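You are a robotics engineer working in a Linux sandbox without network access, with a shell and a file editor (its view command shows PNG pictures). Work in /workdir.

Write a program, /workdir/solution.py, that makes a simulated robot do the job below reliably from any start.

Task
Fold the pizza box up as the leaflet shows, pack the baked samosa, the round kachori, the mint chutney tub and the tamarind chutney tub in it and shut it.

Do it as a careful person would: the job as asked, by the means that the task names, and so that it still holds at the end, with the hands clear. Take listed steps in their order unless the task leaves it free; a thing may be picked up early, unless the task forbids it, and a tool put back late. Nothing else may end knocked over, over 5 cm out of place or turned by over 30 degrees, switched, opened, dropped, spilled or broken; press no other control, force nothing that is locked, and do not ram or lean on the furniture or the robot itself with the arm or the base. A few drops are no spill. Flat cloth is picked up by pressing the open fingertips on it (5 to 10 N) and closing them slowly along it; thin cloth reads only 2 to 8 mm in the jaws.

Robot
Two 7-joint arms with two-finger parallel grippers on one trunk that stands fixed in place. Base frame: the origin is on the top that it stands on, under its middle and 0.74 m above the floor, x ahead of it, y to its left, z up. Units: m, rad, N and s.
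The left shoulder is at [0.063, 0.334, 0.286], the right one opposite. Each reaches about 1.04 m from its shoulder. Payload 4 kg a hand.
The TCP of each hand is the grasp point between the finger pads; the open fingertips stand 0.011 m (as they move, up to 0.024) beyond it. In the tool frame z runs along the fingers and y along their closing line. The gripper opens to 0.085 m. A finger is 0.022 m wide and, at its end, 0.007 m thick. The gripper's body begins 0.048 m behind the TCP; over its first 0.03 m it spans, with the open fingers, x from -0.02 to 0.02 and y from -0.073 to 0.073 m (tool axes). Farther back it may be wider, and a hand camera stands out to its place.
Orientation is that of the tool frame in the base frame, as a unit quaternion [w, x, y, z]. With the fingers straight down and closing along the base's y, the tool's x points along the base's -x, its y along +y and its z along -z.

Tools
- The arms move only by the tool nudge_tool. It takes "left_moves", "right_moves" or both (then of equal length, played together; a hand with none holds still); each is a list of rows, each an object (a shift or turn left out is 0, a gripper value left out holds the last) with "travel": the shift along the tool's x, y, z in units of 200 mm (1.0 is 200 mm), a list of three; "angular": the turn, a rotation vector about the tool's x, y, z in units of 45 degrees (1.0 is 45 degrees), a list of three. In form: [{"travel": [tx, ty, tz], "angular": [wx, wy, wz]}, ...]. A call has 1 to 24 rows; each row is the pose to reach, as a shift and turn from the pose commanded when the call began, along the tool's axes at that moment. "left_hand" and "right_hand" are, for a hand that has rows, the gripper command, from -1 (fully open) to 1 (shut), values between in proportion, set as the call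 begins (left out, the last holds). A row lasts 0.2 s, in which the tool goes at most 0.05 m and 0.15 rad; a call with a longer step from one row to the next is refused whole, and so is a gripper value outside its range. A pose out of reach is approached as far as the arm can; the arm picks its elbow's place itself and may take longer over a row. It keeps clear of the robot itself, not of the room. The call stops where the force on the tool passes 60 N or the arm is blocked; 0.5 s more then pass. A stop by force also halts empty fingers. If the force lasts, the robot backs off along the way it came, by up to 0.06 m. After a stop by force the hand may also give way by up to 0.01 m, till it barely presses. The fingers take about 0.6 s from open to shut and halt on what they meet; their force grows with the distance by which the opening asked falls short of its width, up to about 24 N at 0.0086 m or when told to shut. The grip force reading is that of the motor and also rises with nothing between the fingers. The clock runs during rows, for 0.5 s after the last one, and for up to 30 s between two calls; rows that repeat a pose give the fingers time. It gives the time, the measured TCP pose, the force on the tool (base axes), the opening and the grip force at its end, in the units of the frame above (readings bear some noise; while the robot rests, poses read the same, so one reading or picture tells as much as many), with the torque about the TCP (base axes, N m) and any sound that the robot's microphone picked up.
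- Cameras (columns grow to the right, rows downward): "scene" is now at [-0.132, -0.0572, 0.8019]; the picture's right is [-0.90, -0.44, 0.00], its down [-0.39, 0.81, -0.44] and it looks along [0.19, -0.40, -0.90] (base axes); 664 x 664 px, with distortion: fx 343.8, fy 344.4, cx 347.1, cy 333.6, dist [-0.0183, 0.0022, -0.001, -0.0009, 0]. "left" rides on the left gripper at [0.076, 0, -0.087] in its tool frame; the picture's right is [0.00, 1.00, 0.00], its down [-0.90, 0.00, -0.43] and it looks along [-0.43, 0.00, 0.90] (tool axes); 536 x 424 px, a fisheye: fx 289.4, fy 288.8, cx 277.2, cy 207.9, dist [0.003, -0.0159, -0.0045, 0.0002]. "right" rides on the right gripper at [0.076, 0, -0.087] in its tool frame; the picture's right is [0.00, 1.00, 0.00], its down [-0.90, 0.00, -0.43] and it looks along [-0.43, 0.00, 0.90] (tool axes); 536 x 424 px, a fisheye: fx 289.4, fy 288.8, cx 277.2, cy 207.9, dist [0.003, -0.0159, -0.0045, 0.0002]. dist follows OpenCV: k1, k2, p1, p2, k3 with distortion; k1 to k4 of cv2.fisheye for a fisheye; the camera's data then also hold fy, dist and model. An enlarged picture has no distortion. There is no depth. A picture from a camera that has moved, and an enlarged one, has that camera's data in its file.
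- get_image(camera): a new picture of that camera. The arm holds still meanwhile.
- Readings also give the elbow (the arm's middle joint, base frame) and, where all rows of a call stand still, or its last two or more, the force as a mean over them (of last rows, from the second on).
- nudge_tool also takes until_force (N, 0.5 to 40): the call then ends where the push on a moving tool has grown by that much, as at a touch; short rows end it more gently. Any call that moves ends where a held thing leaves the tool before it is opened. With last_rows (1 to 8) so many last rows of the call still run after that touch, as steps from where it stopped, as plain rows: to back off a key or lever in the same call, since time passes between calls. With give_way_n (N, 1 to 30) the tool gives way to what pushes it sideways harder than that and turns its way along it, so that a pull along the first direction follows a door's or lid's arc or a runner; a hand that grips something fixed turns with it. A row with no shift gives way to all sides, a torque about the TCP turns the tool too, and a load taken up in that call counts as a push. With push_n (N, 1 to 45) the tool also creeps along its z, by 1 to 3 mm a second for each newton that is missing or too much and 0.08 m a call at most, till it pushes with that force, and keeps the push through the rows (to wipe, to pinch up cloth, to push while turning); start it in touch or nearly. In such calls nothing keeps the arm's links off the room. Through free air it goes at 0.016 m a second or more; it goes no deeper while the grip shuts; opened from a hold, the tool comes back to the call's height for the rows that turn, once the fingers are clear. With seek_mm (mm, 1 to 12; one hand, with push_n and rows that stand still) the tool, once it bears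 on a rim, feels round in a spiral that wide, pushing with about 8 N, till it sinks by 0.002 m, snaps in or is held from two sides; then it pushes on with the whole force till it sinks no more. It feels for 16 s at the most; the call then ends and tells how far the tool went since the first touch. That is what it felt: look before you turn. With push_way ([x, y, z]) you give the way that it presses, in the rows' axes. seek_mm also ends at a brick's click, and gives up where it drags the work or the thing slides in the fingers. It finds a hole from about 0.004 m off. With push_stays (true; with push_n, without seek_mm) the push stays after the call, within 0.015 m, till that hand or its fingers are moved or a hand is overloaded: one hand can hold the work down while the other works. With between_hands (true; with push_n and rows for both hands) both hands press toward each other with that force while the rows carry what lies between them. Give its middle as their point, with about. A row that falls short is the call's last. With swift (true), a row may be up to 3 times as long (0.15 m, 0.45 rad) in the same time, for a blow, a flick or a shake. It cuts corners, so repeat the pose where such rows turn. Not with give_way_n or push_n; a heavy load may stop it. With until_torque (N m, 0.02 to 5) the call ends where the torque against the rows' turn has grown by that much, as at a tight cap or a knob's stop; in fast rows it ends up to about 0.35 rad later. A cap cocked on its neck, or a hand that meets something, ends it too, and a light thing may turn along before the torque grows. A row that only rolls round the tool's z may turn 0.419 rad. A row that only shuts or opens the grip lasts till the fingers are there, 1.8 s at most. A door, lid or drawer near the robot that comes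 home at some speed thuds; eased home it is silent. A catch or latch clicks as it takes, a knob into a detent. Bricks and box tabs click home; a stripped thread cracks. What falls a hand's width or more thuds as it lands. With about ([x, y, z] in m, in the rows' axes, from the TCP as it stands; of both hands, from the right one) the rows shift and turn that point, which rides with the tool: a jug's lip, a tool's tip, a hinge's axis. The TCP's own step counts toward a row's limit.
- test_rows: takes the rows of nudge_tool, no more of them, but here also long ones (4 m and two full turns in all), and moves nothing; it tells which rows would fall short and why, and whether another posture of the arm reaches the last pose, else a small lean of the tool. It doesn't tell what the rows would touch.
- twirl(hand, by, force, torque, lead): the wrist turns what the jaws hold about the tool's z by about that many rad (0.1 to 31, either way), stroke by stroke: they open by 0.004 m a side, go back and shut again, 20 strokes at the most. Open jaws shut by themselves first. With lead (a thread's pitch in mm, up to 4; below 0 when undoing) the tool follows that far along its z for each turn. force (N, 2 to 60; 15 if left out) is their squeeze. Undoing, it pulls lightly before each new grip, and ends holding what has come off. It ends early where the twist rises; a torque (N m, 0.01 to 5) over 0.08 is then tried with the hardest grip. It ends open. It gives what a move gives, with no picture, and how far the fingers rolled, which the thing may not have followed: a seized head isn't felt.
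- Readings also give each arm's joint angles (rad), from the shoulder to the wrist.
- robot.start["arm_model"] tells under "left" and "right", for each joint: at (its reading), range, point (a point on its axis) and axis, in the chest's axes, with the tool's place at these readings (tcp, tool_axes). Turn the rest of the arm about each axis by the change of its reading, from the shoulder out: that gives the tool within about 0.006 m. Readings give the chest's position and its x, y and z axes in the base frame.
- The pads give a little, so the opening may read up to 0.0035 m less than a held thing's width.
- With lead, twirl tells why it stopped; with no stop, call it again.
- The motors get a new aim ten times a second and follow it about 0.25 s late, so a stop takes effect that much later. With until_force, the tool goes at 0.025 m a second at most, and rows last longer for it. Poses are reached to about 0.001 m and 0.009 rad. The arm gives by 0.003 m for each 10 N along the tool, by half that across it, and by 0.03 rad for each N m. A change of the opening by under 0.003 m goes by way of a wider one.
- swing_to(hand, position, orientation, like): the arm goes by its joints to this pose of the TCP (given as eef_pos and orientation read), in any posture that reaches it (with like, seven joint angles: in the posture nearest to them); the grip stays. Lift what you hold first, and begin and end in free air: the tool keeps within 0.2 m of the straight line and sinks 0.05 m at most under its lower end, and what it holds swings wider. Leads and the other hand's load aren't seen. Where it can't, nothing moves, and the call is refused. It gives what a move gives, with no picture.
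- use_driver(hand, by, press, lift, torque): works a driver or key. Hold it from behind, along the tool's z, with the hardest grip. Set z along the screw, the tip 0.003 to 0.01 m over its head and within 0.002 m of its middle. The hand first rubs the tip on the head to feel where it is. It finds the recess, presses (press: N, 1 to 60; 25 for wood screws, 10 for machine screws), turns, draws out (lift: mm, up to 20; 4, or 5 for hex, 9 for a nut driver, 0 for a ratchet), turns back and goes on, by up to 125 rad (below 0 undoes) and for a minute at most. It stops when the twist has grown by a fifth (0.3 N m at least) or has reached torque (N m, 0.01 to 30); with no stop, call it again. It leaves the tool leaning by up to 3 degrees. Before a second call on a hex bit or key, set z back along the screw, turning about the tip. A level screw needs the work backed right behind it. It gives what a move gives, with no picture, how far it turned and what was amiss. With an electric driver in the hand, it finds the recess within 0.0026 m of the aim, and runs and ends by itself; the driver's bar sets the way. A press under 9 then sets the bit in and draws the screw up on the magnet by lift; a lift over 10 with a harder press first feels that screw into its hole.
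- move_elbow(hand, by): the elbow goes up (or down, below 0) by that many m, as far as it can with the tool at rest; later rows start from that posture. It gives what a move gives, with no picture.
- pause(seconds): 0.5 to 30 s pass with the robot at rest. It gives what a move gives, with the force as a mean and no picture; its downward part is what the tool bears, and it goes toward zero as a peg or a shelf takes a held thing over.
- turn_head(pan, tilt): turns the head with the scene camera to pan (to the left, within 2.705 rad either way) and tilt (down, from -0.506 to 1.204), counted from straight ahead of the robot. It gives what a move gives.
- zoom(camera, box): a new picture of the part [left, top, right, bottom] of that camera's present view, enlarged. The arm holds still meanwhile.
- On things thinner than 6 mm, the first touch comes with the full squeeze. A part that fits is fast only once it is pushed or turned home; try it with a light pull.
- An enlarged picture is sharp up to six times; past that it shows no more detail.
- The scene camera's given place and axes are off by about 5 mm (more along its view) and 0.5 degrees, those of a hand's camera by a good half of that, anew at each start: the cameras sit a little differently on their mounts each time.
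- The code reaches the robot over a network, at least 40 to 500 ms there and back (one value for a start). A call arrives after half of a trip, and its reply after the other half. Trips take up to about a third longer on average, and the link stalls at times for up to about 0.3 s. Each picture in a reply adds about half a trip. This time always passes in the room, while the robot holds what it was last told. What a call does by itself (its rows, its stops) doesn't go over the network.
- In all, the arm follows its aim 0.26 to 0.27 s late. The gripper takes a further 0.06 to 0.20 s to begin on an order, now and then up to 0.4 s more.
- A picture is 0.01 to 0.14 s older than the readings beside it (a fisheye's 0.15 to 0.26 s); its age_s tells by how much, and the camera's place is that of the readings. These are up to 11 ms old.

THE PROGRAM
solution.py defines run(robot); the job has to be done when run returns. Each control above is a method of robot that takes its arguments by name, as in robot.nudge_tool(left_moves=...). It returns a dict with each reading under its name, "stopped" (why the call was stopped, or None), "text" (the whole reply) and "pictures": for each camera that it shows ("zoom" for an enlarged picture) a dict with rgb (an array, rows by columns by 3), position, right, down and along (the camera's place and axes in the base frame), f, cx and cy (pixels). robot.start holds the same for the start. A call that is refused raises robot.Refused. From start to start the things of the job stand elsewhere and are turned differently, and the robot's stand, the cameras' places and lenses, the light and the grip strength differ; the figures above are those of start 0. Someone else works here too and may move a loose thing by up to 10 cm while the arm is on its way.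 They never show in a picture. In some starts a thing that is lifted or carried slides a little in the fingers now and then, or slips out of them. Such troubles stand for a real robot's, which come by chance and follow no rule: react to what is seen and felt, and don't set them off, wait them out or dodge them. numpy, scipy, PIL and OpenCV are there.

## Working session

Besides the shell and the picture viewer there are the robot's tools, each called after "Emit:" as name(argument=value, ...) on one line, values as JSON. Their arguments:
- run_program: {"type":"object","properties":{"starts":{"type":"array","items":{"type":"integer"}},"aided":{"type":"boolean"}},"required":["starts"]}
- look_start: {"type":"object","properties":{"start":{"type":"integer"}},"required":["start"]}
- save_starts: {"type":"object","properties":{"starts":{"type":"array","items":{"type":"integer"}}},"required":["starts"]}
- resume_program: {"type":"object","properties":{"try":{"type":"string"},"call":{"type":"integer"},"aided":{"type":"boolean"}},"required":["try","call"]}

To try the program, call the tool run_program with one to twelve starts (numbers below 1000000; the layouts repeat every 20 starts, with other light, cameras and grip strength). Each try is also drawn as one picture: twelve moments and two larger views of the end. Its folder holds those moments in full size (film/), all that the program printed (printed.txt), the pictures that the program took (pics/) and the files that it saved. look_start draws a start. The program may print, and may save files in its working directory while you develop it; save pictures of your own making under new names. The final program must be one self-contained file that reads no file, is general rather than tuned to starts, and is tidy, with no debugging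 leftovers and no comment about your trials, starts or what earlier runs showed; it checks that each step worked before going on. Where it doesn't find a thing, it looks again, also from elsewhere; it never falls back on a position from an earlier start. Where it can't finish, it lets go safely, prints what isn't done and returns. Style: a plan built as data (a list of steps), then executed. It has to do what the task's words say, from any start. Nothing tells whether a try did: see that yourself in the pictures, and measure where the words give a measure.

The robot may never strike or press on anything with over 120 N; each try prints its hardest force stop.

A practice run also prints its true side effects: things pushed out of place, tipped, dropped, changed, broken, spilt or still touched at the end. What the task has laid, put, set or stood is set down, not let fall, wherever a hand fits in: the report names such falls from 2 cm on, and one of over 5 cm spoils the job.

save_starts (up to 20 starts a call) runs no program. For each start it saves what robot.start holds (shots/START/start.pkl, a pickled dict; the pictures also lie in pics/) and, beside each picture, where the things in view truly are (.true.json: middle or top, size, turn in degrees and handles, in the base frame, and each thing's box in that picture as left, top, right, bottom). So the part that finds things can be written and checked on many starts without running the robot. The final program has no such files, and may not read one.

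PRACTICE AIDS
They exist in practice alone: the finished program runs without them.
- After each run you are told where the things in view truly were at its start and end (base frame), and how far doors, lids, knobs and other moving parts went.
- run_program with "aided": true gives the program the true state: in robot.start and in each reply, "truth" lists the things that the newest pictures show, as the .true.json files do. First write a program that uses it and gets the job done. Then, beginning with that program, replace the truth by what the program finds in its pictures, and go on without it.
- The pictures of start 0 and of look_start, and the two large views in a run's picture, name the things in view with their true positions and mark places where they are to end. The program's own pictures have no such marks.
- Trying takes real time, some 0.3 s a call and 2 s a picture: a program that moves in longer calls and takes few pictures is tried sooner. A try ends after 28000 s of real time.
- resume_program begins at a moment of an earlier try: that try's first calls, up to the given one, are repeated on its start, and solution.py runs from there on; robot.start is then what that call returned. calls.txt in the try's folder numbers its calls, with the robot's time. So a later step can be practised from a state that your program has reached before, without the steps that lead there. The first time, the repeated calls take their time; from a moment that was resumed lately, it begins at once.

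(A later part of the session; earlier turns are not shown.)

```bash
cd /workdir/dev; cat src/60_folds.py
```

```text
# ---------------------------------------------------------------- two hands on the box

HOLD_FORCE = 33.0                # with which the holding hand presses the box on the counter
GENTLY = 0.004                   # length of a row that lands a finger on something hard


class Grip:
    """One hand at work on the box. Its poses and forces are in the box's frame."""

    def __init__(self, rig, choice, origin):
        self.rig, self.hand, self.style, self.origin = rig, choice.hand, choice.style, origin
        self.way_in, self.way_out = list(inv(origin) @ choice.poses), []

    def go(self, poses, stride=0.046, width=None):
        self.rig.go(self.hand, self.origin @ np.array(poses), width, stride)

    def aim(self):
        return inv(self.origin) @ self.rig.aim[self.hand]

    def pose(self):
        return inv(self.origin) @ self.rig.pose(self.hand)

    def force(self):
        return self.rig.force(self.hand) @ self.origin[:3, :3]

    def land(self):
        """Set the shut fingers down at the end of the way in."""
        *above, spot = self.way_in
        self.way_out = self.way_in[::-1]
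        self.go(above[1:] + line(above[-1], raised(spot, -0.012), 1.5 * GENTLY), stride=0.025)
        if self.force()[2] < 3:
            raise Failed("the box was not felt under the holding hand")

    def leave(self):
        if self.way_out:
            self.rig.move(self.hand, self.origin @ np.array(self.way_out), stride=0.04)

    def strain(self):
        return (self.pose() - self.aim())[:3, 3]

    def press(self, force, sideways=(0, 0), seconds=0):
        """Press down with this force, or as hard as the arm can, while leaning against a sideways push.

        A crease sets the more, the longer it is pressed.
        """
        turn = self.origin[:3, :3]
        give = turn.T @ self.rig.arms[self.hand].give(self.rig.joints(self.hand)) @ turn
        for _ in range(4):
            wanted = self.strain() + give @ ((*sideways, force) - self.force())
            step = self.strain() - wanted * min(1, MOST_STRAIN / norm(wanted))
            if norm(step) < 0.0025:
                break
            self.way_out.insert(0, self.aim())
            self.go([shift(*step * min(1, 0.016 / norm(step))) @ self.aim()], stride=0.008)
        if seconds:
            self.rig.call("pause", seconds=seconds)

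    def catch_edge(self, finger, reach, push):
        """Slide a fingertip along the counter till it pushes on a panel's edge with about this force.

        finger(u, z) is the tool u out and z up from the panel's crease. Returns the edge's u, how far
        the aim lies beyond it, the push that this gives, and the z that keeps the fingertip on the counter.
        """
        down, lean = -0.003, (push - 3) / STIFFNESS + 0.003
        outward = (finger(1, 0) - finger(0, 0))[:3, 3]
        self.go([finger(reach + 0.009, z) for z in (0.012, 0.005, 0.002, 0, down)], stride=0.03)
        down += np.clip((self.force()[2] - 4) / STIFFNESS, -0.0015, 0.001)
        for _ in range(4):
            self.go([finger(reach - lean, down)], stride=GENTLY)
            force = self.force() @ outward
            if force > 0.9 * push:
                edge = reach + (self.pose() - finger(reach, 0))[:3, 3] @ outward
                return edge, edge - reach + lean, force, down
            lean += min((1.1 * push - force) / STIFFNESS * 1.4, 0.006)
        raise Failed("the panel's edge was not felt")

    def lift_edge(self, finger, reach, push, scrub):
        """Lift a panel that lies flat to 65 degrees.

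        Friction on the edge lifts it at first, by the angle scrub. The panel then springs back to a
        little above the counter, and the fingertip takes it again, now from below its edge.
        """
        edge, lean, _, down = self.catch_edge(finger, reach, push)

        def arc(inward, sink, angles):
            return [finger((edge - inward) * cos(a), max((edge - inward) * sin(a) - sink, down)) for a in angles]

        clear = finger(edge + 0.005, 0.3 * reach * sin(scrub))
        self.go(arc(lean, 0.002, scrub * np.array([0, 0.2, 0.45, 0.7, 1, 1, 0.65]))
                + [clear] + line(clear, finger(edge + 0.005, down), 0.8 * GENTLY))
        self.go([finger(edge, down)] + arc(0.8 * lean, 0.0045, (0, 8, 14, 21)) + arc(0.5 * lean, 0.0045, (30, 41, 53, 65)))
        if self.force() @ (finger(1, 0) - finger(0, 0))[:3, 3] < 0.08 / reach:
            raise Failed("its edge slipped off the finger")


# ---------------------------------------------------------------- the folds
# A style lists the values that a pose may be varied by, each with its cost in metres of clearance.

LEANS = {0: 0, 12: 0.004, -12: 0.004, 24: 0.012, -24: 0.012}
STOOPS = {0: 0, 9: 0.007, 18: 0.022}
FLIPS = {1: 0, -1: 0}
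TURNS = dict.fromkeys(range(0, 360, 30), 0)
TILTS = {15: 0, 27: 0.001, 37: 0.003, 46: 0.005, 55: 0.009}


def poker(spot, lean, stoop, flip):
    """The shut tool with its narrow side facing along -x of the spot and its lowest corner on the spot."""
    return (spot @ rx(lean) @ ry(-stoop) @ shift(PAD_HALF, PAD_THICK * np.sign(lean), tip_length(0))
            @ rz(90 + 90 * flip) @ DOWN)


def presser(turn, tilt):
    """The shut tool, tilted towards a heading, with its lowest edge at the origin."""
    return rz(turn) @ ry(tilt) @ DOWN @ shift(PAD_HALF * np.sign(tilt), 0, -tip_length(0))


class Fold:
    """A fold that one hand makes while the other holds the box down, planned in the box's frame.

    A kind of fold says by which styles and path the working hand goes, which panels it touches, where the
    other may press, what states the box passes through, and which outcomes a look has to tell apart,
    the wanted one first.
    """

    footing = 0.03               # how far inside the counter's edge the holding hand must press
    push = 6                     # with which the holding hand leans against the working one; 0 if a light hold will do
    ranges = 0.98, 0.94          # how far from their shoulders the working and the holding hand are strong enough
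    together = slice(None)       # the working hand's poses that the holding hand has to be clear of
    width = 0.0                  # the widest opening of the working hand

    def __init__(self, name, angles):
        self.name, self.box = name, Box(np.eye(4), angles)
        self.held, self.crease, self.reach = self.box, self.box.crease(name), length_of(name)
        self.describe()
        self.passes = [self.held] + [self.held.folded(state) for state in self.states]
        self.bulk = np.concatenate([box.points() for box in self.passes])

    def work(self):
        return Ways(self.path, self.styles, self.width).avoiding([self.held], self.touched, slack=0.012, first_ball=4)

    def holds(self):
        def path(spot, turn, tilt):
            return [shift(*spot, CARD + z) @ presser(turn, tilt) for z in (0.075, 0.012, 0)]

        return Ways(path, [self.spots, TURNS, TILTS]).avoiding(self.passes, ["floor"])

    def finger(self, style, u, z):
        """The tool with its fingertip u out and z up from the crease."""
        return poker(self.crease @ shift(u, style[0], z), *style[1:4])

    def take_hold(self, holder):
        holder.land()

    def tighten(self, holder):
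        if self.push:
            holder.press(HOLD_FORCE, -self.push * self.crease[:2, 0])

    def is_made(self, angles):
        return angles[self.name] > self.least

    def remedy(self, angles):
        """The kind of fold to make again when this one has left the box like this."""
        return None


class Flap(Fold):
    """A flat panel is lifted by its edge and pressed right over; it springs back by about half."""

    def on_arc(self, style, angle):
        radius = self.reach - 0.0085
        return self.finger(style, radius * cos(angle) + 0.0015 * sin(angle), radius * sin(angle) - 0.0015 * cos(angle))

    def path(self, *style):
        return [self.finger(style, self.reach + 0.01, 0.08), self.finger(style, self.reach + 0.01, 0),
                self.on_arc(style, 90), self.on_arc(style, self.most), raised(self.on_arc(style, 90), 0.05)]

    def lift(self, worker):
        style = worker.style
        if self.box.angles[self.name] < 22:
            worker.lift_edge(functools.partial(self.finger, style), self.reach, 15, 32)
        else:
            worker.go([self.finger(style, self.reach + 0.01, 0.008)] + [self.on_arc(style, a) for a in range(13, 66, 13)], 0.03)


class Side(Flap):
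    most, least = 175, 80

    def describe(self):
        ears = [self.name.replace("side", end + " ear") for end in ("front", "back")]
        self.touched = [self.name] + ears
        self.styles = [{0: 0, 0.03: 0.006, -0.03: 0.006, 0.06: 0.015, -0.06: 0.015}, LEANS, STOOPS, FLIPS]
        self.spots = {(-self.crease[0, 0] * x, y): 0.3 * abs(y) for x in (0.01, 0.04) for y in (-0.03, 0, 0.03)}
        self.states = [{self.name: angle, **dict.fromkeys(ears, -35 * (angle > 90))} for angle in (50, 92, 160)]
        self.outcomes = [self.states[1]] + [{self.name: angle} for angle in (0, 15, 35, 60)]

    def make(self, worker, holder):
        style = worker.style
        self.lift(worker)
        worker.go([self.on_arc(style, a) for a in (78, 92, 106, 120, 134)]
                  + [self.finger(style, -0.042, 0.022), self.finger(style, -0.049, 0.010)])
        worker.press(28, seconds=7.5)
        worker.go([self.finger(style, -0.046, 0.006), self.finger(style, -0.044, 0.018)], stride=0.015)
        worker.go([self.on_arc(style, a) for a in range(145, 60, -13)] + [self.finger(style, 0.03, 0.1)])


class Wing(Flap):
    """The holding hand presses the lid flat, which rocks the tray up behind it."""

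    most, rest, least = 168, 100, 85

    def describe(self):
        box = self.box.folded({"lid": self.box.angles["lid"] / 2})
        self.held = box.moved(box.folded({"back wall": 0, "lid": 0}).panels()["lid"] @ inv(box.panels()["lid"]))
        self.crease, self.touched = self.held.crease(self.name), [self.name, "lid"]
        side = round(self.crease[0, 0])
        self.styles = [{-side * y: 0.2 * abs(y + 0.01) for y in (0.01, -0.01, -0.035)}, LEANS, STOOPS, FLIPS]
        self.states = [{self.name: angle} for angle in (self.rest, self.most)]
        self.outcomes = [{self.name: angle} for angle in (self.rest, 0, 0.25 * self.rest, 0.5 * self.rest)]

    def holds(self):
        wall, lid = self.box.angles["back wall"], self.box.angles["lid"]
        slopes = [(a, lid) for a in np.linspace(wall + 22, 0, 7)] + [(0, 4), (0, 0)]
        lids = [self.box.folded({"back wall": a, "lid": b}).panels()["lid"] for a, b in slopes]

        def path(spot, turn, tilt):
            return [shift(*place(pose, (*spot, CARD / 2))) @ presser(turn, tilt) for pose in lids]

        ways = Ways(path, [{(0.085, 0): 0, (0.085, 0.015): 0.001, (0.085, -0.015): 0.001}, TURNS, TILTS])
        return ways.avoiding(self.passes, ["lid", "back wall"])

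    def make(self, worker, holder):
        style = worker.style
        self.lift(worker)
        worker.go([self.on_arc(style, a) for a in [*range(78, self.most, 14), self.most]])
        if self.most > 160:
            worker.press(14, seconds=3)
        worker.go([self.on_arc(style, a) for a in np.arange(self.most - 14, 0.36 * self.most, -13)]
                  + [self.finger(style, 0.045, 0.05), self.finger(style, 0.045, 0.1)])


class LidFlap(Wing):
    """The flap gets only half a fold: its spring against the front wall is what keeps the lid shut."""

    most, rest, least = 110, 53, 35


class Ear(Fold):
    """An ear is swept round almost to its side wall, so that it springs back to about square.

    The fingertip keeps low and turns with the ear: a higher push would tip the wall and jam the ear.
    """

    most, seconds, rest, least = 162, 0, 84, 55
    push, ranges = 0, (np.inf, np.inf)

    def describe(self):
        self.side, self.end = (1 if "right" in self.name else -1), (-1 if "front" in self.name else 1)
        self.first = 20 if self.box.angles[self.name] > 70 else -68
        self.touched = [self.name, PANELS[self.name].parent]
        self.styles = [{(0, 0): 0.004, (10, 0): 0, (20, 0): 0, (30, 0): 0.004, (20, 10): 0.008, (30, 10): 0.008}, FLIPS]
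        self.spots = {(x, -self.end * y): 0 for x in (-0.04, 0, 0.04) for y in (0, 0.03)}
        self.states = [{self.name: angle} for angle in (self.rest, 30, 125)]
        self.outcomes = [{self.name: angle} for angle in (self.rest, -35, -15)]

    def finger(self, style, angle, radius=0.038, z=0.007):
        (lean, inward), flip = style
        side, end = self.side, self.end
        along, normal = np.array([-side * sin(angle), end * cos(angle), 0]), np.array([side * cos(angle), end * sin(angle), 0])
        turn = rx(-end * lean) @ ry(-side * inward) @ rz(side * end * np.clip(angle, -25, 140) + 90 + 90 * flip) @ DOWN
        depth, low = np.abs(np.array([normal, (0, 0, 1)]) @ turn[:3, :2]) @ (PAD_HALF, PAD_THICK)
        tip = (side * 0.0915, end * 0.0935, z + low) + radius * along + (depth + CARD / 2) * normal
        return shift(*tip) @ turn @ shift(z=-tip_length(0))

    def path(self, *style):
        return ([self.finger(style, self.first, 0.05, z) for z in (0.08, 0.007)]
                + [self.finger(style, a) for a in np.linspace(max(self.first, -25), self.most, 6)] + [self.finger(style, 60, z=0.08)])

    def make(self, worker, holder):
        finger = functools.partial(self.finger, worker.style)
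        worker.go([finger(self.first, 0.05), finger(self.first + 18, 0.044)]
                  + [finger(a) for a in [*range(self.first + 34, self.most, 14), self.most]], stride=0.03)
        if self.seconds:
            worker.rig.call("pause", seconds=self.seconds)
        worker.go([finger(a) for a in range(146, 60, -14)] + [finger(60, z=0.08)], stride=0.03)


class FirmEar(Ear):
    """A back ear is set past square, so that it cannot hold the back wall down.

    That takes a push which the side walls stand only after the front wall has locked them.
    """

    most, seconds, rest = 172, 6, 98


class Front(Fold):
    """The front wall is stood up and the inner wall rolled down over the ears till its tabs click in.

    A shut fingertip sets the creases, the wall top's first. The tabs then have to scrape over the floor,
    with more force than the box can be held against, so the jaws squeeze the two walls together. When
    they ease, the tabs drop into their slots.
    """

    span = 0.1067                # from the front crease to the inner wall's edge
    thick = 0.0097               # of the finished wall
    least, width, locked = 75, 0.055, False

    def describe(self):
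        self.touched = FRONT_STRIP
        self.styles = [{0: 0}, {0: 0, 12: 0.004, -12: 0.004, 24: 0.02, -24: 0.02}, {0: 0}, FLIPS, FLIPS]
        self.spots = {(x, y): 0.04 * abs(x) for x in (-0.04, 0, 0.04) for y in (0.025, 0.05)}
        self.states = [dict(zip(FRONT_STRIP, angles)) for angles in ((45, 0, 0), (90, 10, 10), (90, 70, 50))]
        self.outcomes = [dict(zip(FRONT_STRIP, angles)) for angles in ((90, 90, 90), (0, 0, 0), (20, 8, 8), (35, 20, 20), (45, 50, 42))]
        self.outcomes[0].update({side + part: 90 for side in HANDS for part in (" side", " front ear")})

    def stroke(self, style, *points):
        """The shut fingertip at points (u, z) in mm."""
        return [self.finger(style, u / 1000, z / 1000) for u, z in points]

    def straddle(self, style, width, *points):
        """The jaws open across the wall, with the inner pad at points (u, z) in mm."""
        hold = rx(style[1]) @ shift(0, PAD_HALF * np.sign(style[1]), tip_length(width)) @ rz(90 * style[4]) @ DOWN
        return [self.crease @ shift(u / 1000 + width / 2, 0, z / 1000) @ hold for u, z in points]

    def path(self, *style):
        return (self.stroke(style, (117, 100), (117, 0), (60, 70), (-21, 90), (-59, 32), (-45, 110))
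                + self.straddle(style, self.width, (40, 66), (-33, 14), (-33, 110)))

    def make(self, worker, holder):
        if self.box.angles["wall top"] < 30:
            self.roll(worker)
        for _ in range(3):
            if not self.locked:
                self.tighten(holder)
                self.squeeze(worker)
                self.locked = worker.rig.clicks >= 2

    def is_made(self, angles):
        return self.locked and super().is_made(angles)

    def roll(self, worker):
        stroke = functools.partial(self.stroke, worker.style)
        if self.box.angles["front wall"] < 12:
            worker.lift_edge(functools.partial(self.finger, worker.style), self.span, 12, 24)
        else:
            worker.go(stroke((117, 6), (95, 12), (85, 40), (65, 65), (40, 84)), stride=0.03)
        worker.go(stroke((18, 82), (-2, 76), (-16, 70), (-25, 58), (-27, 50)), stride=0.012)
        worker.press(20, seconds=2)
        worker.go(stroke((-35, 50), (-52, 48), (-68, 36), (-56, 18), (-50, 11)), stride=0.012)
        worker.go(stroke((-58, 20), (-66, 36), (-55, 60), (-45, 110)), stride=0.02)

    def squeeze(self, worker):
        straddle = functools.partial(self.straddle, worker.style)
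        worker.go(straddle(self.width, (40, 110), (40, 66)), width=self.width)
        worker.go(straddle(self.width, (10, 66), (-15, 64), (-24, 54), (-32, 42), (-34, 28), (-30, 16), (-26, 8)), stride=0.012)
        worker.go(straddle(0.027, (-25, 8)), width=0.027)
        for u in (-9, -6, -3, 0, 3):
            worker.go(straddle(self.thick, (u, 10)), width=0.0)
            if worker.rig.opening(worker.hand) < self.thick + 0.001 or norm(worker.force()) > 15:
                break
        middle = 1000 * place(inv(self.crease), worker.pose()[:3, 3])[0]
        worker.go(straddle(self.thick, *[(middle - 5, z) for z in (8, 6, 4, 2, 1)]), width=0.0065)
        worker.go(straddle(0.03, (middle - 15, 6)), width=0.03)
        worker.go(straddle(0.03, (middle - 15, 70)), stride=0.025)
        worker.go(straddle(0, *[(middle - 1.5, z) for z in (70, 70, 70, 59, 55, 52, 49)]), width=0.0, stride=0.02)
        if worker.force()[2] > 3:
            worker.press(20, seconds=0.5)
        worker.go(straddle(0, (middle, 60), (middle, 120)))


class Lid(Fold):
    """The back wall and the lid are stood up; they spring back more than half way.

    Friction on its edge lifts the lid off the counter, so that a slanting finger gets under it.
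    """

    hinge, span = length_of("back wall"), length_of("lid") + length_of("flap")
    least, ranges = 10, (np.inf, 0.94)

    def describe(self):
        self.touched = ["flap", "lid"]
        self.styles = [{0: 0, 0.04: 0.004, -0.04: 0.004}, LEANS, FLIPS, {35: 0, 25: 0.008}]
        self.spots = {(x, y): 0.04 * abs(x) for x in (-0.04, 0, 0.04) for y in (-0.04, -0.01)}
        self.states = [{"back wall": angle, "lid": 26} for angle in (0, 40, 80)]
        self.outcomes = [{"back wall": wall, "lid": lid, "flap": flap} for wall, lid, flap in ((26, 15, 11), (0, 0, 0), (0, 10, 8), (0, 28, 11), (0, 50, 11))]

    def finger(self, style, u, z):
        return poker(self.crease @ shift(self.hinge + u, style[0], z), style[1], 0, style[2])

    def under(self, style, wall, lid=None, radius=0.208, below=0.015):
        lid = min(14 + wall, 24) if lid is None else lid
        u, z = self.hinge * cos(wall) + radius * cos(wall + lid), self.hinge * sin(wall) + radius * sin(wall + lid)
        return poker(self.crease @ shift(u, style[0], z - below * cos(wall + lid)), style[1], -style[3], style[2])

    def path(self, *style):
        under = functools.partial(self.under, style)
        return [self.finger(style, self.span + 0.01, 0.08), self.finger(style, self.span + 0.01, 0), under(0, 0, self.span + 0.02, -0.03),
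                under(30), under(60), under(92), under(20, radius=self.span + 0.03, below=-0.02)]

    def remedy(self, angles):
        return FirmEar if angles["lid"] > 18 else None

    def raise_edge(self, worker):
        """Lift the lid under a light push. If the flap buckles instead, bend it till its edge stays off the counter."""
        finger = functools.partial(self.finger, worker.style)
        edge, lean, push, down = worker.catch_edge(finger, self.span, 9)
        give = lean / push

        def arc(inward, angles):
            return [finger((edge - inward) * cos(a), max((edge - inward) * sin(a) - 0.003, down)) for a in angles]

        worker.go(arc(6.5 * give, (0, 1.5, 5, 10, 15)), stride=0.035)
        if worker.force()[1] > 2:
            worker.go(arc(6.5 * give, (24, 34, 27)) + arc(0, [18]) + arc(-0.007, [11]), stride=0.035)
        else:
            worker.go([finger(edge + 0.008, z) for z in (0.05, 0.012, 0.005, 0.002, 0, down)], stride=0.03)
            worker.go([finger(edge - inward, z) for inward, z in ((13 * give, down), (13 * give + 0.003, 0.012), (0.018, 0.02),
                                                                  (0.03, 0.028), (0.015, 0.02), (-0.005, 0.02))], stride=0.005)

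    def make(self, worker, holder):
        under, span = functools.partial(self.under, worker.style), self.span
        if self.box.angles["lid"] < 8 and self.box.angles["flap"] < 22:
            self.raise_edge(worker)
        slant = 2 * PAD_HALF * sin(worker.style[3]) + 0.002
        worker.go([under(0, 0, span + 0.03, -0.028), under(0, 0, span + 0.02, -slant), under(0, 0, 0.21, -slant)]
                  + [under(a) for a in (0, 10, 20, 32, 44, 56, 68, 80, 88, 92, 92, 92)], stride=0.035)
        worker.go([under(a) for a in range(80, 19, -12)]
                  + [under(18, radius=span + 0.03), under(20, radius=span + 0.03, below=-0.06)], stride=0.04)


class Shut(Fold):
    """One hand swings the lid over and presses it down. The other stops the box from sliding, then tucks the flap in."""

    footing, together, push, ranges = -np.inf, slice(-2, None), 0, (np.inf, np.inf)

    def describe(self):
        self.first = min(self.box.angles["back wall"] + 0.8 * self.box.angles["lid"], 56)
        self.touched = LID_STRIP
        self.styles = [LEANS, {0: 0, -10: 0.004}, FLIPS]
        self.states = [self.swung(angle) for angle in (60, 90, 120, 150, 180)]
        self.outcomes = [{"back wall": wall, "lid": lid, "flap": flap} for wall, lid, flap in
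                         ((89, 93, 87), (20, 10, 53), (40, 25, 55), (50, 45, 58), (70, 60, 60), (88, 70, 70))]

    @staticmethod
    def swung(angle):
        wall = min(90, angle, 50 + (angle - 50) * 0.68)
        return {"back wall": wall, "lid": angle - wall}

    def behind(self, style, angle, radius=None, below=None):
        """The finger on the back of the lid at this angle, on its edge at first and then nearer its hinge."""
        radius = radius or np.interp(angle, (88, 98, 128, 160), (length_of("lid"), 0.16, 0.125, 0.1))
        below = (0.018 * (angle < 90) if below is None else below) - 2 * PAD_HALF * max(0, sin(angle - 180 - style[1]))
        lid = self.box.folded(self.swung(angle)).panels()["lid"]
        return poker(shift(*place(lid, (radius, 0, -CARD / 2)) - (0, 0, below)) @ rz(90), *style)

    @staticmethod
    def before(style, y, z):
        return poker(shift(0, y, z - 2 * PAD_HALF * sin(style[1])) @ rz(-90), *style)

    def path(self, *style):
        return [self.behind(style, self.first, 0.205, below) for below in (-0.07, 0.025)] + [self.behind(style, a) for a in (60, 88, 130, 180)]

    def holds(self):
        def path(*style):
            return [self.before(style, y, z) for y, z in ((-0.125, 0.11), (-0.125, 0.025), (-0.14, 0.085), (-0.068, 0.059))]

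        return Ways(path, [LEANS, {-10: 0, -20: 0.004}, FLIPS]).avoiding([self.box], slack=0.012, first_ball=4)

    def is_made(self, angles):
        return angles["back wall"] + angles["lid"] > 174

    def take_hold(self, holder):
        holder.way_out = [self.before(holder.style, -0.13, 0.12)]
        holder.go([self.before(holder.style, y, 0.025) for y in (-0.125, -0.1)], stride=0.025)

    def make(self, worker, holder):
        behind, before = functools.partial(self.behind, worker.style), functools.partial(self.before, holder.style)

        def crease_at(angle):
            return 0.095 + length_of("lid") * cos(angle)

        worker.go([worker.way_in[1]] + [behind(a) for a in [*np.linspace(self.first, 58, 4), *range(68, 119, 10)]], stride=0.025)
        holder.go([before(-0.125, 0.03), before(-0.14, 0.085)], stride=0.025)
        worker.go([behind(a) for a in (128, 138, 148, 160)], stride=0.02)
        holder.go([before(-0.112, 0.077), before(-0.098, 0.065), before(crease_at(160) + 0.008, 0.059)], stride=0.012)
        for angle, over in ((166, 0.008), (171, 0.007), (176, 0.003)):
            holder.go([before(crease_at(angle) + over, 0.059)], stride=0.006)
            worker.go([behind(angle)], stride=0.006)
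        holder.go([before(-0.115, 0.062), before(-0.125, 0.12)], stride=0.02)
        worker.go([behind(180)], stride=0.006)
        worker.press(14, seconds=2)
        worker.go([behind(180, below=-0.01), behind(180, below=-0.1)], stride=0.02)
```

```bash
cd /workdir/dev; cat src/10_arm.py src/20_box.py; cat aid.py
```

```text
# ---------------------------------------------------------------- the arms

OPEN = 0.085                     # widest opening of the jaws
PAD_HALF, PAD_THICK = 0.011, 0.0075
STIFFNESS = 1900.0               # N/m with which a fingertip resists being pushed off its aim
MOST_STRAIN = 0.031              # an arm that is pushed much farther off its aim counts as blocked
TRUNK = np.array([(0, 0, 0.03, 0.055), (0.02, 0, 0.1, 0.05)] + [(-0.03 - 0.07 * z, 0, z, 0.055) for z in np.arange(0.08, 0.9, 0.05)])


def tip_length(width):
    """How far the fingertips stand beyond the TCP at this opening."""
    return np.sqrt(0.059 ** 2 - (width / 2 - 0.005) ** 2) - 0.0348


def hand_balls(width):
    """The hand as balls (x, y, z, radius) in the tool frame. The first four are the pads."""
    tip, half = tip_length(width), width / 2
    pairs = [(0, half + 0.004, tip - 0.011, 0.010), (0, half + 0.007, tip - 0.028, 0.012),
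             (0, half + 0.008, tip - 0.050, 0.017), (0, half + 0.026, tip - 0.052, 0.015),
             (0, 0.045 + half / 2.6, tip - 0.076, 0.016), (0, 0.020, -0.068, 0.023),
             (0, 0.050, -0.085, 0.018), (0.045, 0.025, -0.165, 0.030)]
    singles = [(0, 0, -0.100, 0.040), (0.076, 0, -0.095, 0.021), (0.050, 0, -0.115, 0.020),
               (0, 0, -0.135, 0.041), (0, 0, -0.175, 0.043), (0, 0, -0.22, 0.045), (0, 0, -0.265, 0.050)]
    return np.array([(x, s * y, z, r) for x, y, z, r in pairs for s in (1, -1)] + singles)


def hand_at(poses, width):
    """The middles of the hand's balls at these poses (..., 4, 4), as (..., b, 3)."""
    return hand_balls(width)[:, :3] @ poses[..., :3, :3].swapaxes(-1, -2) + poses[..., None, :3, 3]


def tips(poses):
    return poses[..., :3, 3] + tip_length(0) * poses[..., :3, 2]


def gaps(balls, others):
    """Least gap between every set of balls (n, a, 4) and every other one (m, b, 4), as (n, m)."""
    a, b = balls.reshape(-1, 4).astype(np.float32), others.reshape(-1, 4).astype(np.float32)
    square = (a[:, :3] ** 2).sum(1)[:, None] + (b[:, :3] ** 2).sum(1) - 2 * a[:, :3] @ b[:, :3].T
    gap = np.sqrt(np.maximum(square, 0)) - a[:, 3:] - b[:, 3]
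    return gap.reshape(len(balls), -1, len(b)).min(1).reshape(len(balls), len(others), -1).min(2)


class Arm:
    """Kinematics and bulk of one arm. All methods work on whole arrays of postures or poses."""

    def __init__(self, model, chest):
        self.at, self.limits = np.array(model["at"]), np.array(model["range"])
        self.points = place(chest, model["point"])
        self.axes = unit(np.array(model["axis"]) @ chest[:3, :3].T)
        self.tool = chest @ frame(np.array(model["tool_axes"]).T, model["tcp"])
        self.shoulder = np.r_[self.points[0, :2], self.points[1, 2]]
        self.upper, self.fore = norm(self.points[3] - self.points[1]), norm(self.points[5] - self.points[3])
        self.hand = norm(self.tool[:3, 3] - self.points[5])
        self.wrist_axis = unit(np.cross(self.points[5] - self.points[3], self.tool[:3, 2])) @ self.tool[:3, :3]
        self.stub = np.array([np.r_[self.shoulder - (0, 0, drop), radius]
                              for drop, radius in [(0, 0.062)] + [(drop, 0.052) for drop in np.arange(0.05, 0.3, 0.04)]])

    def forward(self, joints):
        """Tool poses, joint points and joint axes for postures (n, 7)."""
        pose = np.tile(np.eye(4), (len(joints), 1, 1))
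        points, axes = np.empty((2, len(joints), 7, 3))
        for i, (point, axis) in enumerate(zip(self.points, self.axes)):
            points[:, i], axes[:, i] = pose[:, :3, :3] @ point + pose[:, :3, 3], pose[:, :3, :3] @ axis
            cross, angle = np.cross(np.eye(3), axis), (joints[:, i] - self.at[i])[:, None, None]
            step = np.tile(np.eye(4), (len(joints), 1, 1))
            step[:, :3, :3] += np.sin(angle) * cross + (1 - np.cos(angle)) * cross @ cross
            step[:, :3, 3] = point - step[:, :3, :3] @ point
            pose = pose @ step
        return pose @ self.tool, points, axes

    def give(self, joints):
        """How far the fingertips yield to a force on them in this posture, as a matrix in m/N."""
        pose, points, axes = self.forward(joints[None])
        levers = np.cross(axes[0], tips(pose) - points[0])
        return 0.001 * levers.T @ levers + 0.0003 * np.eye(3)

    @staticmethod
    def is_wound(joints):
        """Whether the upper arm has rolled so far that lifting the elbow would take it to its limit."""
        return np.abs(joints[..., 2]) > np.pi / 2

    @staticmethod
    def unwound(joints):
        """The posture that puts the arm in the same place with the upper arm not wound and the wrist not bent back."""
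        joints = joints.copy()
        for first, twisted in ((0, abs(joints[2]) > 1.75), (4, joints[5] < 0)):
            twin = (joints[first:first + 3] * (1, -1, 1) + (0, np.pi, 0)) % (2 * np.pi) - np.pi
            if twisted and np.abs(twin).max() < 2.7:
                joints[first:first + 3] = twin
        return joints

    def follow(self, joints, paths, lifting=()):
        """Predict the least joint motion along paths (n, k, 4, 4): postures, elbows and the misses.

        In the rows listed under lifting, the elbow also goes up.
        """
        joints = np.tile(joints, (len(paths), 1))
        postures, elbows, misses = [], [], []
        for row, goal in enumerate(paths.swapaxes(0, 1)):
            for attempt in range(4):
                pose, points, axes = self.forward(joints)
                error = np.c_[goal[:, :3, 3] - pose[:, :3, 3],
                              np.cross(pose[:, :3, :3], goal[:, :3, :3], axis=1).sum(2) / 2]
                if attempt < 3:
                    columns = np.concatenate([np.cross(axes, pose[:, None, :3, 3] - points), axes], 2)
                    inverse = columns @ inv(columns.swapaxes(1, 2) @ columns + 1e-4 * np.eye(6))
                    change = inverse @ error[..., None]
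                    if row in lifting and attempt == 0:
                        rise = np.cross(axes, points[:, 3:4] - points)[..., 2:] * (np.arange(7) < 3)[:, None]
                        rise *= ~self.is_wound(joints)[:, None, None]
                        rise = rise - inverse @ (columns.swapaxes(1, 2) @ rise)
                        change += rise * np.minimum(10, 0.25 / (np.abs(rise).max(1, keepdims=True) + 1e-9))
                    joints = np.clip(joints + np.clip(change[..., 0], -0.25, 0.25), *self.limits.T)
            postures.append(joints)
            elbows.append(points[:, 3])
            misses.append(norm(error * (1, 1, 1, 0.2, 0.2, 0.2), axis=1))
        return np.stack(postures, 1), np.stack(elbows, 1), np.stack(misses, 1)

    def elbow_up(self, poses):
        """The highest elbow for each tool pose of paths (..., k, 4, 4), and how much reach is to spare there."""
        reach = poses[..., :3, 3] - self.hand * poses[..., :3, 2] - self.shoulder
        length, along = norm(reach, axis=-1, keepdims=True), unit(reach)
        foot = np.clip((length ** 2 + self.upper ** 2 - self.fore ** 2) / (2 * length), -self.upper, self.upper)
        elbow = foot * along + np.sqrt(self.upper ** 2 - foot ** 2) * unit((0, 0, 1) - along * along[..., 2:])
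        nearest = np.sqrt(self.upper ** 2 + self.fore ** 2 + 2 * self.upper * self.fore * np.cos(self.limits[3, 1]))
        bend = np.arccos(np.clip((unit(reach - elbow) * poses[..., :3, 2]).sum(-1), -1, 1))
        wrist_axis = (np.cross(reach - elbow, poses[..., :3, 2])[..., None] * poses[..., :3, :3]).sum(-2)
        roll = np.arctan2(np.cross(wrist_axis, self.wrist_axis)[..., 2], wrist_axis @ self.wrist_axis)
        roll = np.unwrap((self.at[6] + roll * (self.axes[6] @ self.tool[:3, 2]) + np.pi) % (2 * np.pi) - np.pi)
        spare = np.minimum.reduce([length[..., 0] - nearest, self.upper + self.fore - 0.01 - length[..., 0],
                                   0.1 * (self.limits[5, 1] - bend), 0.1 * (bend - 0.2), norm(reach[..., :2], axis=-1) - 0.15,
                                   0.06 * (self.limits[6, 1] - 0.13 - np.abs(roll))])
        return self.shoulder + elbow, spare

    def balls(self, poses, elbows, width):
        """The hand, forearm and upper arm as balls (..., b, 4)."""
        wrists = poses[..., :3, 3] - self.hand * poses[..., :3, 2]
        centres = [hand_at(poses, width)]
        for start, end, count in ((wrists, elbows, 6), (elbows, self.shoulder, 7)):
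            centres.append(start[..., None, :] + (np.arange(count) / count)[:, None] * (end - start)[..., None, :])
        centres = np.concatenate(centres, -2)
        radii = np.r_[hand_balls(width)[:, 3], 0.055, 0.048, 0.045, 0.045, 0.048, 0.055, 0.062, 0.055, [0.05] * 5]
        return np.concatenate([centres, np.broadcast_to(radii[:, None], centres.shape[:-1] + (1,))], -1)


def rows_from(start, poses):
    return [dict(travel=(step[:3, 3] / 0.2).tolist(), angular=(vector_of(step[:3, :3]) / (np.pi / 4)).tolist())
            for step in inv(start) @ np.array(poses)]


class Rig:
    """The robot behind poses in the base frame. It keeps track of where each hand was told to be."""

    def __init__(self, robot):
        self.robot, self.reading = robot, robot.start
        chest = frame(np.array(robot.start["chest axes"]).T, robot.start["chest position"])
        self.arms = {hand: Arm(robot.start["arm_model"][hand], chest) for hand in HANDS}
        self.aim = {hand: self.pose(hand) for hand in HANDS}
        self.clicks, self.laden = 0, None

    def pose(self, hand):
        w, x, y, z = self.reading[hand + "_orientation"]
        return frame(Rotation.from_quat([x, y, z, w]).as_matrix(), self.reading[hand + "_eef_pos"])

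    def force(self, hand):
        return np.array(self.reading[hand + "_ft_force"])

    def opening(self, hand):
        return self.reading[hand + "_grip_width"]

    def squeezing(self, hand):
        return self.opening(hand) > 0.001 and self.reading[hand + "_finger_force"] > 8

    def joints(self, hand):
        return np.array(self.reading[hand + "_joint angles"])

    def elbow(self, hand):
        return self.arms[hand].forward(self.joints(hand)[None])[1][0, 3]

    def balls(self, hand):
        return self.arms[hand].balls(self.pose(hand), self.elbow(hand), self.opening(hand))

    def call(self, tool, **arguments):
        """Use one of the robot's tools; returns why it stopped early, or None."""
        try:
            self.reading = getattr(self.robot, tool)(**arguments)
        except self.robot.Refused as refusal:
            return f"refused ({refusal})"
        self.clicks += self.reading["text"].count("click")
        return self.reading["stopped"]

    def move(self, hand, poses, width=None, stride=0.046, **options):
        """Go through the poses; returns why the hand stopped early, or None."""
        rows = through(self.aim[hand], poses, stride)
        if width is not None:
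            options[hand + "_hand"] = float(np.clip(1 - 2 * width / OPEN, -1, 1))
        for part in np.array_split(np.array(rows), (len(rows) + 23) // 24):
            options[hand + "_moves"] = rows_from(self.aim[hand], part)
            stopped = self.call("nudge_tool", **options) or ("out of reach" if "out of reach" in self.reading["text"] else None)
            options.pop(hand + "_hand", None)
            if not stopped:
                self.aim[hand] = part[-1]
            elif stopped.startswith("refused"):
                return stopped
            elif "row's line" in stopped:
                fine = np.array(through(self.aim[hand], part, 0.0002))
                self.aim[hand] = fine[np.argmin(norm(fine[:, :3, 3] - self.pose(hand)[:3, 3], axis=1))]
                return stopped
            else:
                self.aim.update({either: self.pose(either) for either in ([hand] if stopped == "out of reach" else HANDS)})
                return stopped
        return None

    def go(self, hand, poses, width=None, stride=0.046):
        """A move that has to arrive. Card that springs out of the jaws on the way is no reason to stop."""
        stopped = self.move(hand, poses, width, stride)
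        if stopped and "left the tool" in stopped and self.laden != hand:
            stopped = self.move(hand, poses[-1:], width, stride)
        if stopped:
            raise Failed(f"the {hand} hand did not arrive: {stopped}")

    def settle(self, hand):
        """In free air a hand rests where it was told to be, which puts right what stops have made uncertain."""
        error = inv(self.aim[hand]) @ self.pose(hand)
        if norm(self.force(hand)) < 3:
            turned, shifted = norm(vector_of(error[:3, :3])) > 0.012, norm(error[:3, 3]) > 0.0012
            self.aim[hand] = self.aim[hand] @ frame(error[:3, :3] if turned else np.eye(3), error[:3, 3] * shifted)

    def touch(self, hand, goal, force):
        """Feel towards the goal; tells whether something was met."""
        stopped = self.move(hand, [goal], stride=0.005, until_force=force)
        if stopped and "as was asked" not in stopped:
            raise Failed(f"the {hand} hand did not arrive: {stopped}")
        return bool(stopped)

    def swing(self, hand, posture):
        """Change to another posture at the same pose."""
        stopped = self.call("swing_to", hand=hand, position=self.reading[hand + "_eef_pos"],
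                            orientation=self.reading[hand + "_orientation"], like=posture.tolist())
        if not (stopped or "").startswith("refused"):
            self.aim[hand] = self.pose(hand)

    def picture(self, camera):
        return self.robot.get_image(camera=camera)["pictures"][camera]


# ---------------------------------------------------------------- the box
# The box's frame lies on the counter under the floor's middle, with y towards the lid. A panel's
# frame lies in the middle of its crease, with x out to its free edge and z out of its inner face.

CARD = 0.003
Panel = namedtuple("Panel", "parent crease outline")


def mirrored(*corners):
    return np.array(list(corners) + [(x, -y) for x, y in reversed(corners)])


def make_panels():
    ear = np.array([(0, -0.023), (0.058, -0.023), (0.058, 0.012), (0.042, 0.023), (0, 0.023)])
    wing = np.array([(0, -0.084), (0.0424, -0.068), (0.0424, 0.037), (0.036, 0.053), (0.026, 0.067), (0, 0.085)])
    panels = {
        "floor": Panel(None, shift(z=CARD / 2), mirrored((-0.0915, 0.0965), (0.0915, 0.0965))),
        "front wall": Panel("floor", shift(y=-0.0965) @ rz(-90), mirrored((0, 0.0915), (0.051, 0.0915))),
        "wall top": Panel("front wall", shift(0.051), mirrored((0, 0.088), (0.0067, 0.088))),
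        "inner wall": Panel("wall top", shift(0.0067), mirrored((0, 0.088), (0.0485, 0.0855))),
        "back wall": Panel("floor", shift(y=0.0965) @ rz(90), mirrored((0, 0.0915), (0.0512, 0.0915))),
        "lid": Panel("back wall", shift(0.0512), mirrored((0, 0.087), (0.1826, 0.087))),
        "flap": Panel("lid", shift(0.1826), mirrored((0, 0.0826), (0.043, 0.0706))),
    }
    for name, s in (("right", 1), ("left", -1)):
        side = name + " side"
        panels[side] = Panel("floor", shift(s * 0.0915) @ rz(90 - s * 90), mirrored((0, 0.0935), (0.050, 0.0935)))
        for end, e in (("front", -s), ("back", s)):
            panels[f"{name} {end} ear"] = Panel(side, shift(0.025, e * 0.0935) @ rz(e * 90), ear * (1, -e))
        panels[name + " wing"] = Panel("lid", shift(0.0913, -s * 0.087) @ rz(-s * 90), wing * (1, -s))
    return panels


PANELS = make_panels()
FRONT_STRIP = ("front wall", "wall top", "inner wall")
LID_STRIP = ("back wall", "lid", "flap", "left wing", "right wing")


def length_of(name):
    return PANELS[name].outline[:, 0].max()


def spread_over(outline, spacing):
    (x0, y0), (x1, y1) = outline.min(0), outline.max(0)
    return np.array([(x, y, 0) for x in np.linspace(x0, x1, int((x1 - x0) / spacing) + 2)
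                     for y in np.linspace(y0, y1, int((y1 - y0) / spacing) + 2)])


BULK = [spread_over(panel.outline, 0.04) for panel in PANELS.values()]


class Box:
    """Where the box lies and how far each panel is folded."""

    def __init__(self, pose, angles=()):
        self.pose, self.angles = pose, {**dict.fromkeys(PANELS, 0.0), **dict(angles)}

    def folded(self, angles):
        return Box(self.pose, {**self.angles, **angles})

    def moved(self, motion):
        return Box(motion @ self.pose, self.angles)

    def panels(self):
        poses = {None: self.pose}
        for name, panel in PANELS.items():
            poses[name] = poses[panel.parent] @ panel.crease @ ry(-self.angles[name])
        return {name: poses[name] for name in PANELS}

    def crease(self, name):
        """The panel's frame as it would be if it were not folded."""
        return self.panels()[name] @ ry(self.angles[name])

    def points(self):
        return np.concatenate([place(pose, bulk) for pose, bulk in zip(self.panels().values(), BULK)])

    def shape(self):
        """The box's points in its own frame."""
        return place(inv(self.pose), self.points())

    def distance(self, points, skip=()):
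        nearest = np.full(points.shape[:-1], np.inf)
        for name, pose in self.panels().items():
            if name not in skip:
                local, outline = place(inv(pose), points), PANELS[name].outline
                beyond = local[..., :2] - np.clip(local[..., :2], outline.min(0), outline.max(0))
                nearest = np.minimum(nearest, np.sqrt((beyond ** 2).sum(-1) + local[..., 2] ** 2) - CARD / 2)
        return nearest


# ---------------------------------------------------------------- development only
import time, pickle, traceback
np.set_printoptions(precision=3, suppress=True, linewidth=220)
SHORT = {"left lid wing": "left wing", "right lid wing": "right wing", "lid flap": "flap"}
TRUTH, STATE, PICS = {}, {"stop": None}, []


def absorb(reply):
    for thing in reply.get("truth") or []:
        TRUTH[thing["name"]] = thing


def true_box():
    b = TRUTH["pizza box"]
    return Box(shift(*b["centre"][:2]) @ rz(b["yaw"]),
               {SHORT.get(n[10:], n[10:]): t["now"] for n, t in TRUTH.items() if n.startswith("pizza box ") and "now" in t})


def brief(name):
    return "".join(word[0] for word in name.split())


def angles_text(box):
    return " ".join(f"{brief(n)}={a:.0f}" for n, a in box.angles.items() if abs(a) > 1.5)


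def log(*a):
    with open("log.txt", "a") as f:
        print(*a, file=f)


def say(*a):
    rig = STATE["job"].rig
    text = f"[{rig.reading['time_s']:.0f}s] " + " ".join(map(str, a))
    log("##", text)
    with open("story.txt", "a") as f:
        print(text, file=f)


def xy(pose):
    return f"({pose[0,3]:.3f},{pose[1,3]:.3f},{heading(pose):.0f})"


def wrapm(cls, name):
    def deco(fn):
        inner = getattr(cls, name)
        setattr(cls, name, lambda self, *a, **k: fn(self, inner, *a, **k))
    return deco


@wrapm(Rig, "call")
def _(self, inner, tool, **k):
    t0 = time.time()
    r = inner(self, tool, **k)
    hand = k.get("hand") or ("left" if "left_moves" in k else "right")
    B = STATE["job"].box.pose if "job" in STATE else np.eye(4)
    B = shift(*B[:2, 3]) @ rz(heading(B))
    p = inv(B) @ self.pose(hand)
    log(f"{self.reading['time_s']:.1f} rt{time.time()-t0:.1f} {tool[:6]} {hand[0]} n{len(k.get(hand+'_moves',[]))} {k.get('until_force','')}{k.get('by','')}",
        "tip", (1000 * place(p, (0, 0, tip_length(self.opening(hand))))).round(1), "F", (B[:3, :3].T @ self.force(hand)).round(1),
        "O", (B[:3, :3].T @ self.force(OTHER[hand])).round(1), "w", self.opening(hand), self.reading[hand + "_finger_force"], "q", self.joints(hand).round(2), (r or "")[:70])
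    extra = [l for l in self.reading["text"].splitlines() if not l.startswith(("left_", "right_", "time_s", "chest", "head"))]
    extra = [l for l in extra if "joints allow" not in l]
    if extra:
        log("      ", " / ".join(extra)[:300])
    if r and "as was asked" not in r:
        say("STOP", tool, hand, r[:90])
    return r


def picture(self, camera):
    reply = self.robot.get_image(camera=camera)
    absorb(reply)
    STATE["pics"] = STATE.get("pics", 0) + 1
    log("picture", STATE["pics"], camera)
    return reply["pictures"][camera]


Rig.picture = picture
_photo_init = Photo.__init__


def photo_init(self, picture, camera, robot, fix):
    _photo_init(self, picture, camera, robot, fix)
    PICS.append(dict(picture=dict(picture, rgb=cv2.imencode(".png", picture["rgb"])[1]), camera=camera, robot=robot, fix=fix.copy(), truth=dict(TRUTH), n=STATE.get("pics")))


Photo.__init__ = photo_init


def compare(job, tag):
    text = f"{tag} {xy(job.box.pose)} {angles_text(job.box)}"
    if "pizza box" in TRUTH:
        t = true_box()
        off = inv(job.box.pose) @ t.pose
        text += f"\n        TRUE off {(off[:2,3]*1000).round(1)} {heading(off):.1f} tilt {TRUTH['pizza box']['tilt']} {angles_text(t)}"
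        errs = {brief(n): (1000 * norm(p[:2, 3] - TRUTH[n]["centre"][:2])).round() for n, p in job.scene.snacks.items() if n in TRUTH}
        text += "".join(f" {n}:{e:.0f}mm" for n, e in errs.items() if e > 5)
    say(text)


_fit_box = fit_box


def fit_box(photos, box, outcomes=({},)):
    t0 = time.process_time()
    fit = _fit_box(photos, box, outcomes)
    STATE["fit"] = f"agree {agreement(photos, fit):.2f} cpu {time.process_time()-t0:.1f} pics {STATE['pics']}"
    STATE.setdefault("looks", []).append(dict(n=STATE["pics"], pose=box.pose, angles=box.angles, outcomes=outcomes, fit=(fit.pose, fit.angles)))
    if agreement(photos, fit) <= 0.5:
        say("poor fit", STATE["fit"], angles_text(fit))
    return fit


@wrapm(Observer, "look")
def _(self, inner, *a):
    inner(self, *a)
    compare(self, "  look " + STATE["fit"])


@wrapm(Observer, "survey")
def _(self, inner):
    inner(self)
    compare(self, "survey")
    say("snacks", {brief(n): xy(p) for n, p in self.scene.snacks.items()}, "edge", round(self.scene.edge, 3), self.scene.to_wall)


@wrapm(Observer, "calibrate")
def _(self, inner):
    n = STATE["pics"]
    inner(self)
    compare(self, f"calibrate {STATE['pics']-n} pics")


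@wrapm(Scheduler, "schedule")
def _(self, inner, todo):
    t0 = time.process_time()
    visits = inner(self, todo)
    say(f"schedule cpu {time.process_time()-t0:.0f}:", " | ".join(f"{len(v.legs)} legs {xy(v.pose)} " + ",".join(brief(s.name) for s in v.steps) for v in visits))
    return visits


@wrapm(Job, "slide")
def _(self, inner, goal):
    say("slide to", xy(goal))
    inner(self, goal)


@wrapm(Job, "transfer")
def _(self, inner, name, goal):
    say("transfer", name, xy(self.scene.snacks[name]), "to", xy(goal))
    inner(self, name, goal)
    say("  set down", xy(self.scene.snacks[name]), "true", TRUTH.get(name, {}).get("centre"), TRUTH.get(name, {}).get("tilt"))


@wrapm(Job, "team_up")
def _(self, inner, fold):
    t0 = time.process_time()
    r = inner(self, fold)
    say("fold", fold.name, "worker", r[0].hand, r[0].style, f"{r[0].score:.3f}", "holder", r[1].style, f"{r[1].score:.3f}", f"cpu {time.process_time()-t0:.1f}")
    return r


class Enough(Exception):
    pass


@wrapm(Job, "fold")
def _(self, inner, step):
    if STATE["stop"] and STATE["stop"](self, step) or len(self.scheduler.mishaps) > 4 or self.rig.reading["time_s"] > 1700:
        raise Enough
    try:
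        inner(self, step)
    finally:
        if self.rig.clicks != STATE.get("clicks", 0):
            STATE["clicks"] = self.rig.clicks
            say("  clicks", self.rig.clicks)


_print = print


def print(*a, **k):
    if not k and "job" in STATE:
        say(*a)
    _print(*a, **k)


ARM_MODEL = {'left': {'at': [0.47909, 0.54873, 1.05086, 1.37811, -0.47194, 1.47952, -2.59391], 'range': [[-3.05433, 3.05433], [-2.19911, 2.19911], [-3.05433, 3.05433], [0.03491, 2.53073], [-3.05433, 3.05433], [-2.04204, 2.04204], [-3.05433, 3.05433]], 'point': [[0.06, 0.33, -0.1283], [0.0625, 0.3348, 0.0], [0.1628, 0.2899, 0.1795], [0.2629, 0.2343, 0.3562], [0.4429, 0.3373, 0.3343], [0.5331, 0.3921, 0.3247], [0.5332, 0.3919, 0.1572]], 'axis': [[0.0, 0.0, -1.0], [0.4609, 0.8875, 0.0], [0.4628, -0.2404, 0.8532], [-0.4282, 0.7822, 0.4526], [0.8504, 0.5182, -0.0909], [-0.5203, 0.854, -0.0002], [0.0004, 0.0, -1.0]], 'slides': [False, False, False, False, False, False, False], 'tcp': [0.5333, 0.3919, 0.0152], 'tool_axes': [[-1.0, 0.0004, -0.0004], [0.0004, 1.0, 0.0], [0.0004, 0.0, -1.0]]}, 'right': {'at': [0.74613, 0.37001, -0.05742, 1.53135, 0.02147, 1.24058, 2.3349], 'range': [[-3.05433, 3.05433], [-2.19911, 2.19911], [-3.05433, 3.05433], [0.03491, 2.53073], [-3.05433, 3.05433], [-2.04204, 2.04204], [-3.05433, 3.05433]], 'point': [[0.06, -0.33, -0.1283], [0.0636, -0.3339, 0.0], [0.1238, -0.287, 0.1962], [0.1751, -0.2309, 0.3925], [0.307, -0.0841, 0.3251], [0.3762, -0.0116, 0.2908], [0.3761, -0.0114, 0.1233]], 'axis': [[0.0, 0.0, 1.0], [-0.6788, 0.7343, 0.0], [-0.2655, -0.2454, -0.9323], [-0.7169, 0.6969, 0.0207], [-0.6546, -0.6831, 0.324], [-0.7219, 0.692, 0.0003], [0.0001, -0.0004, 1.0]], 'slides': [False, False, False, False, False, False, False], 'tcp': [0.3761, -0.0114, -0.0188], 'tool_axes':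 [[-1.0, 0.0002, 0.0001], [0.0002, 1.0, 0.0004], [-0.0001, 0.0004, -1.0]]}}


@wrapm(Job, "__init__")
def _(self, inner, robot):
    robot.start.setdefault("arm_model", ARM_MODEL)
    absorb(robot.start)
    inner(self, robot)
    STATE["job"] = self


_run = run


def save():
    job = STATE["job"]
    pickle.dump(dict(pics=PICS, looks=STATE.get("looks"), greys=job.greys, fixes=job.fixes, heights=job.scene.heights, arm_model=job.rig.robot.start["arm_model"],
                     counter=(job.scene.to_wall, job.scene.wall, job.scene.edge)), open("data.pkl", "wb"))


def run(robot):
    try:
        _run(robot)
    except Enough:
        say("enough")
    except Exception:
        say(traceback.format_exc())
        _print(traceback.format_exc()[-600:])
    finally:
        say("cpu total %.0f" % time.process_time(), "MB", __import__("resource").getrusage(0).ru_maxrss // 1024)
        save()


@wrapm(Rig, "settle")
def _(self, inner, hand):
    error = inv(self.aim[hand]) @ self.pose(hand)
    log("      settle", hand, (1000 * (self.pose(hand) - self.aim[hand])[:3, 3]).round(1), "%.4f" % norm(vector_of(error[:3, :3])))
    inner(self, hand)
```

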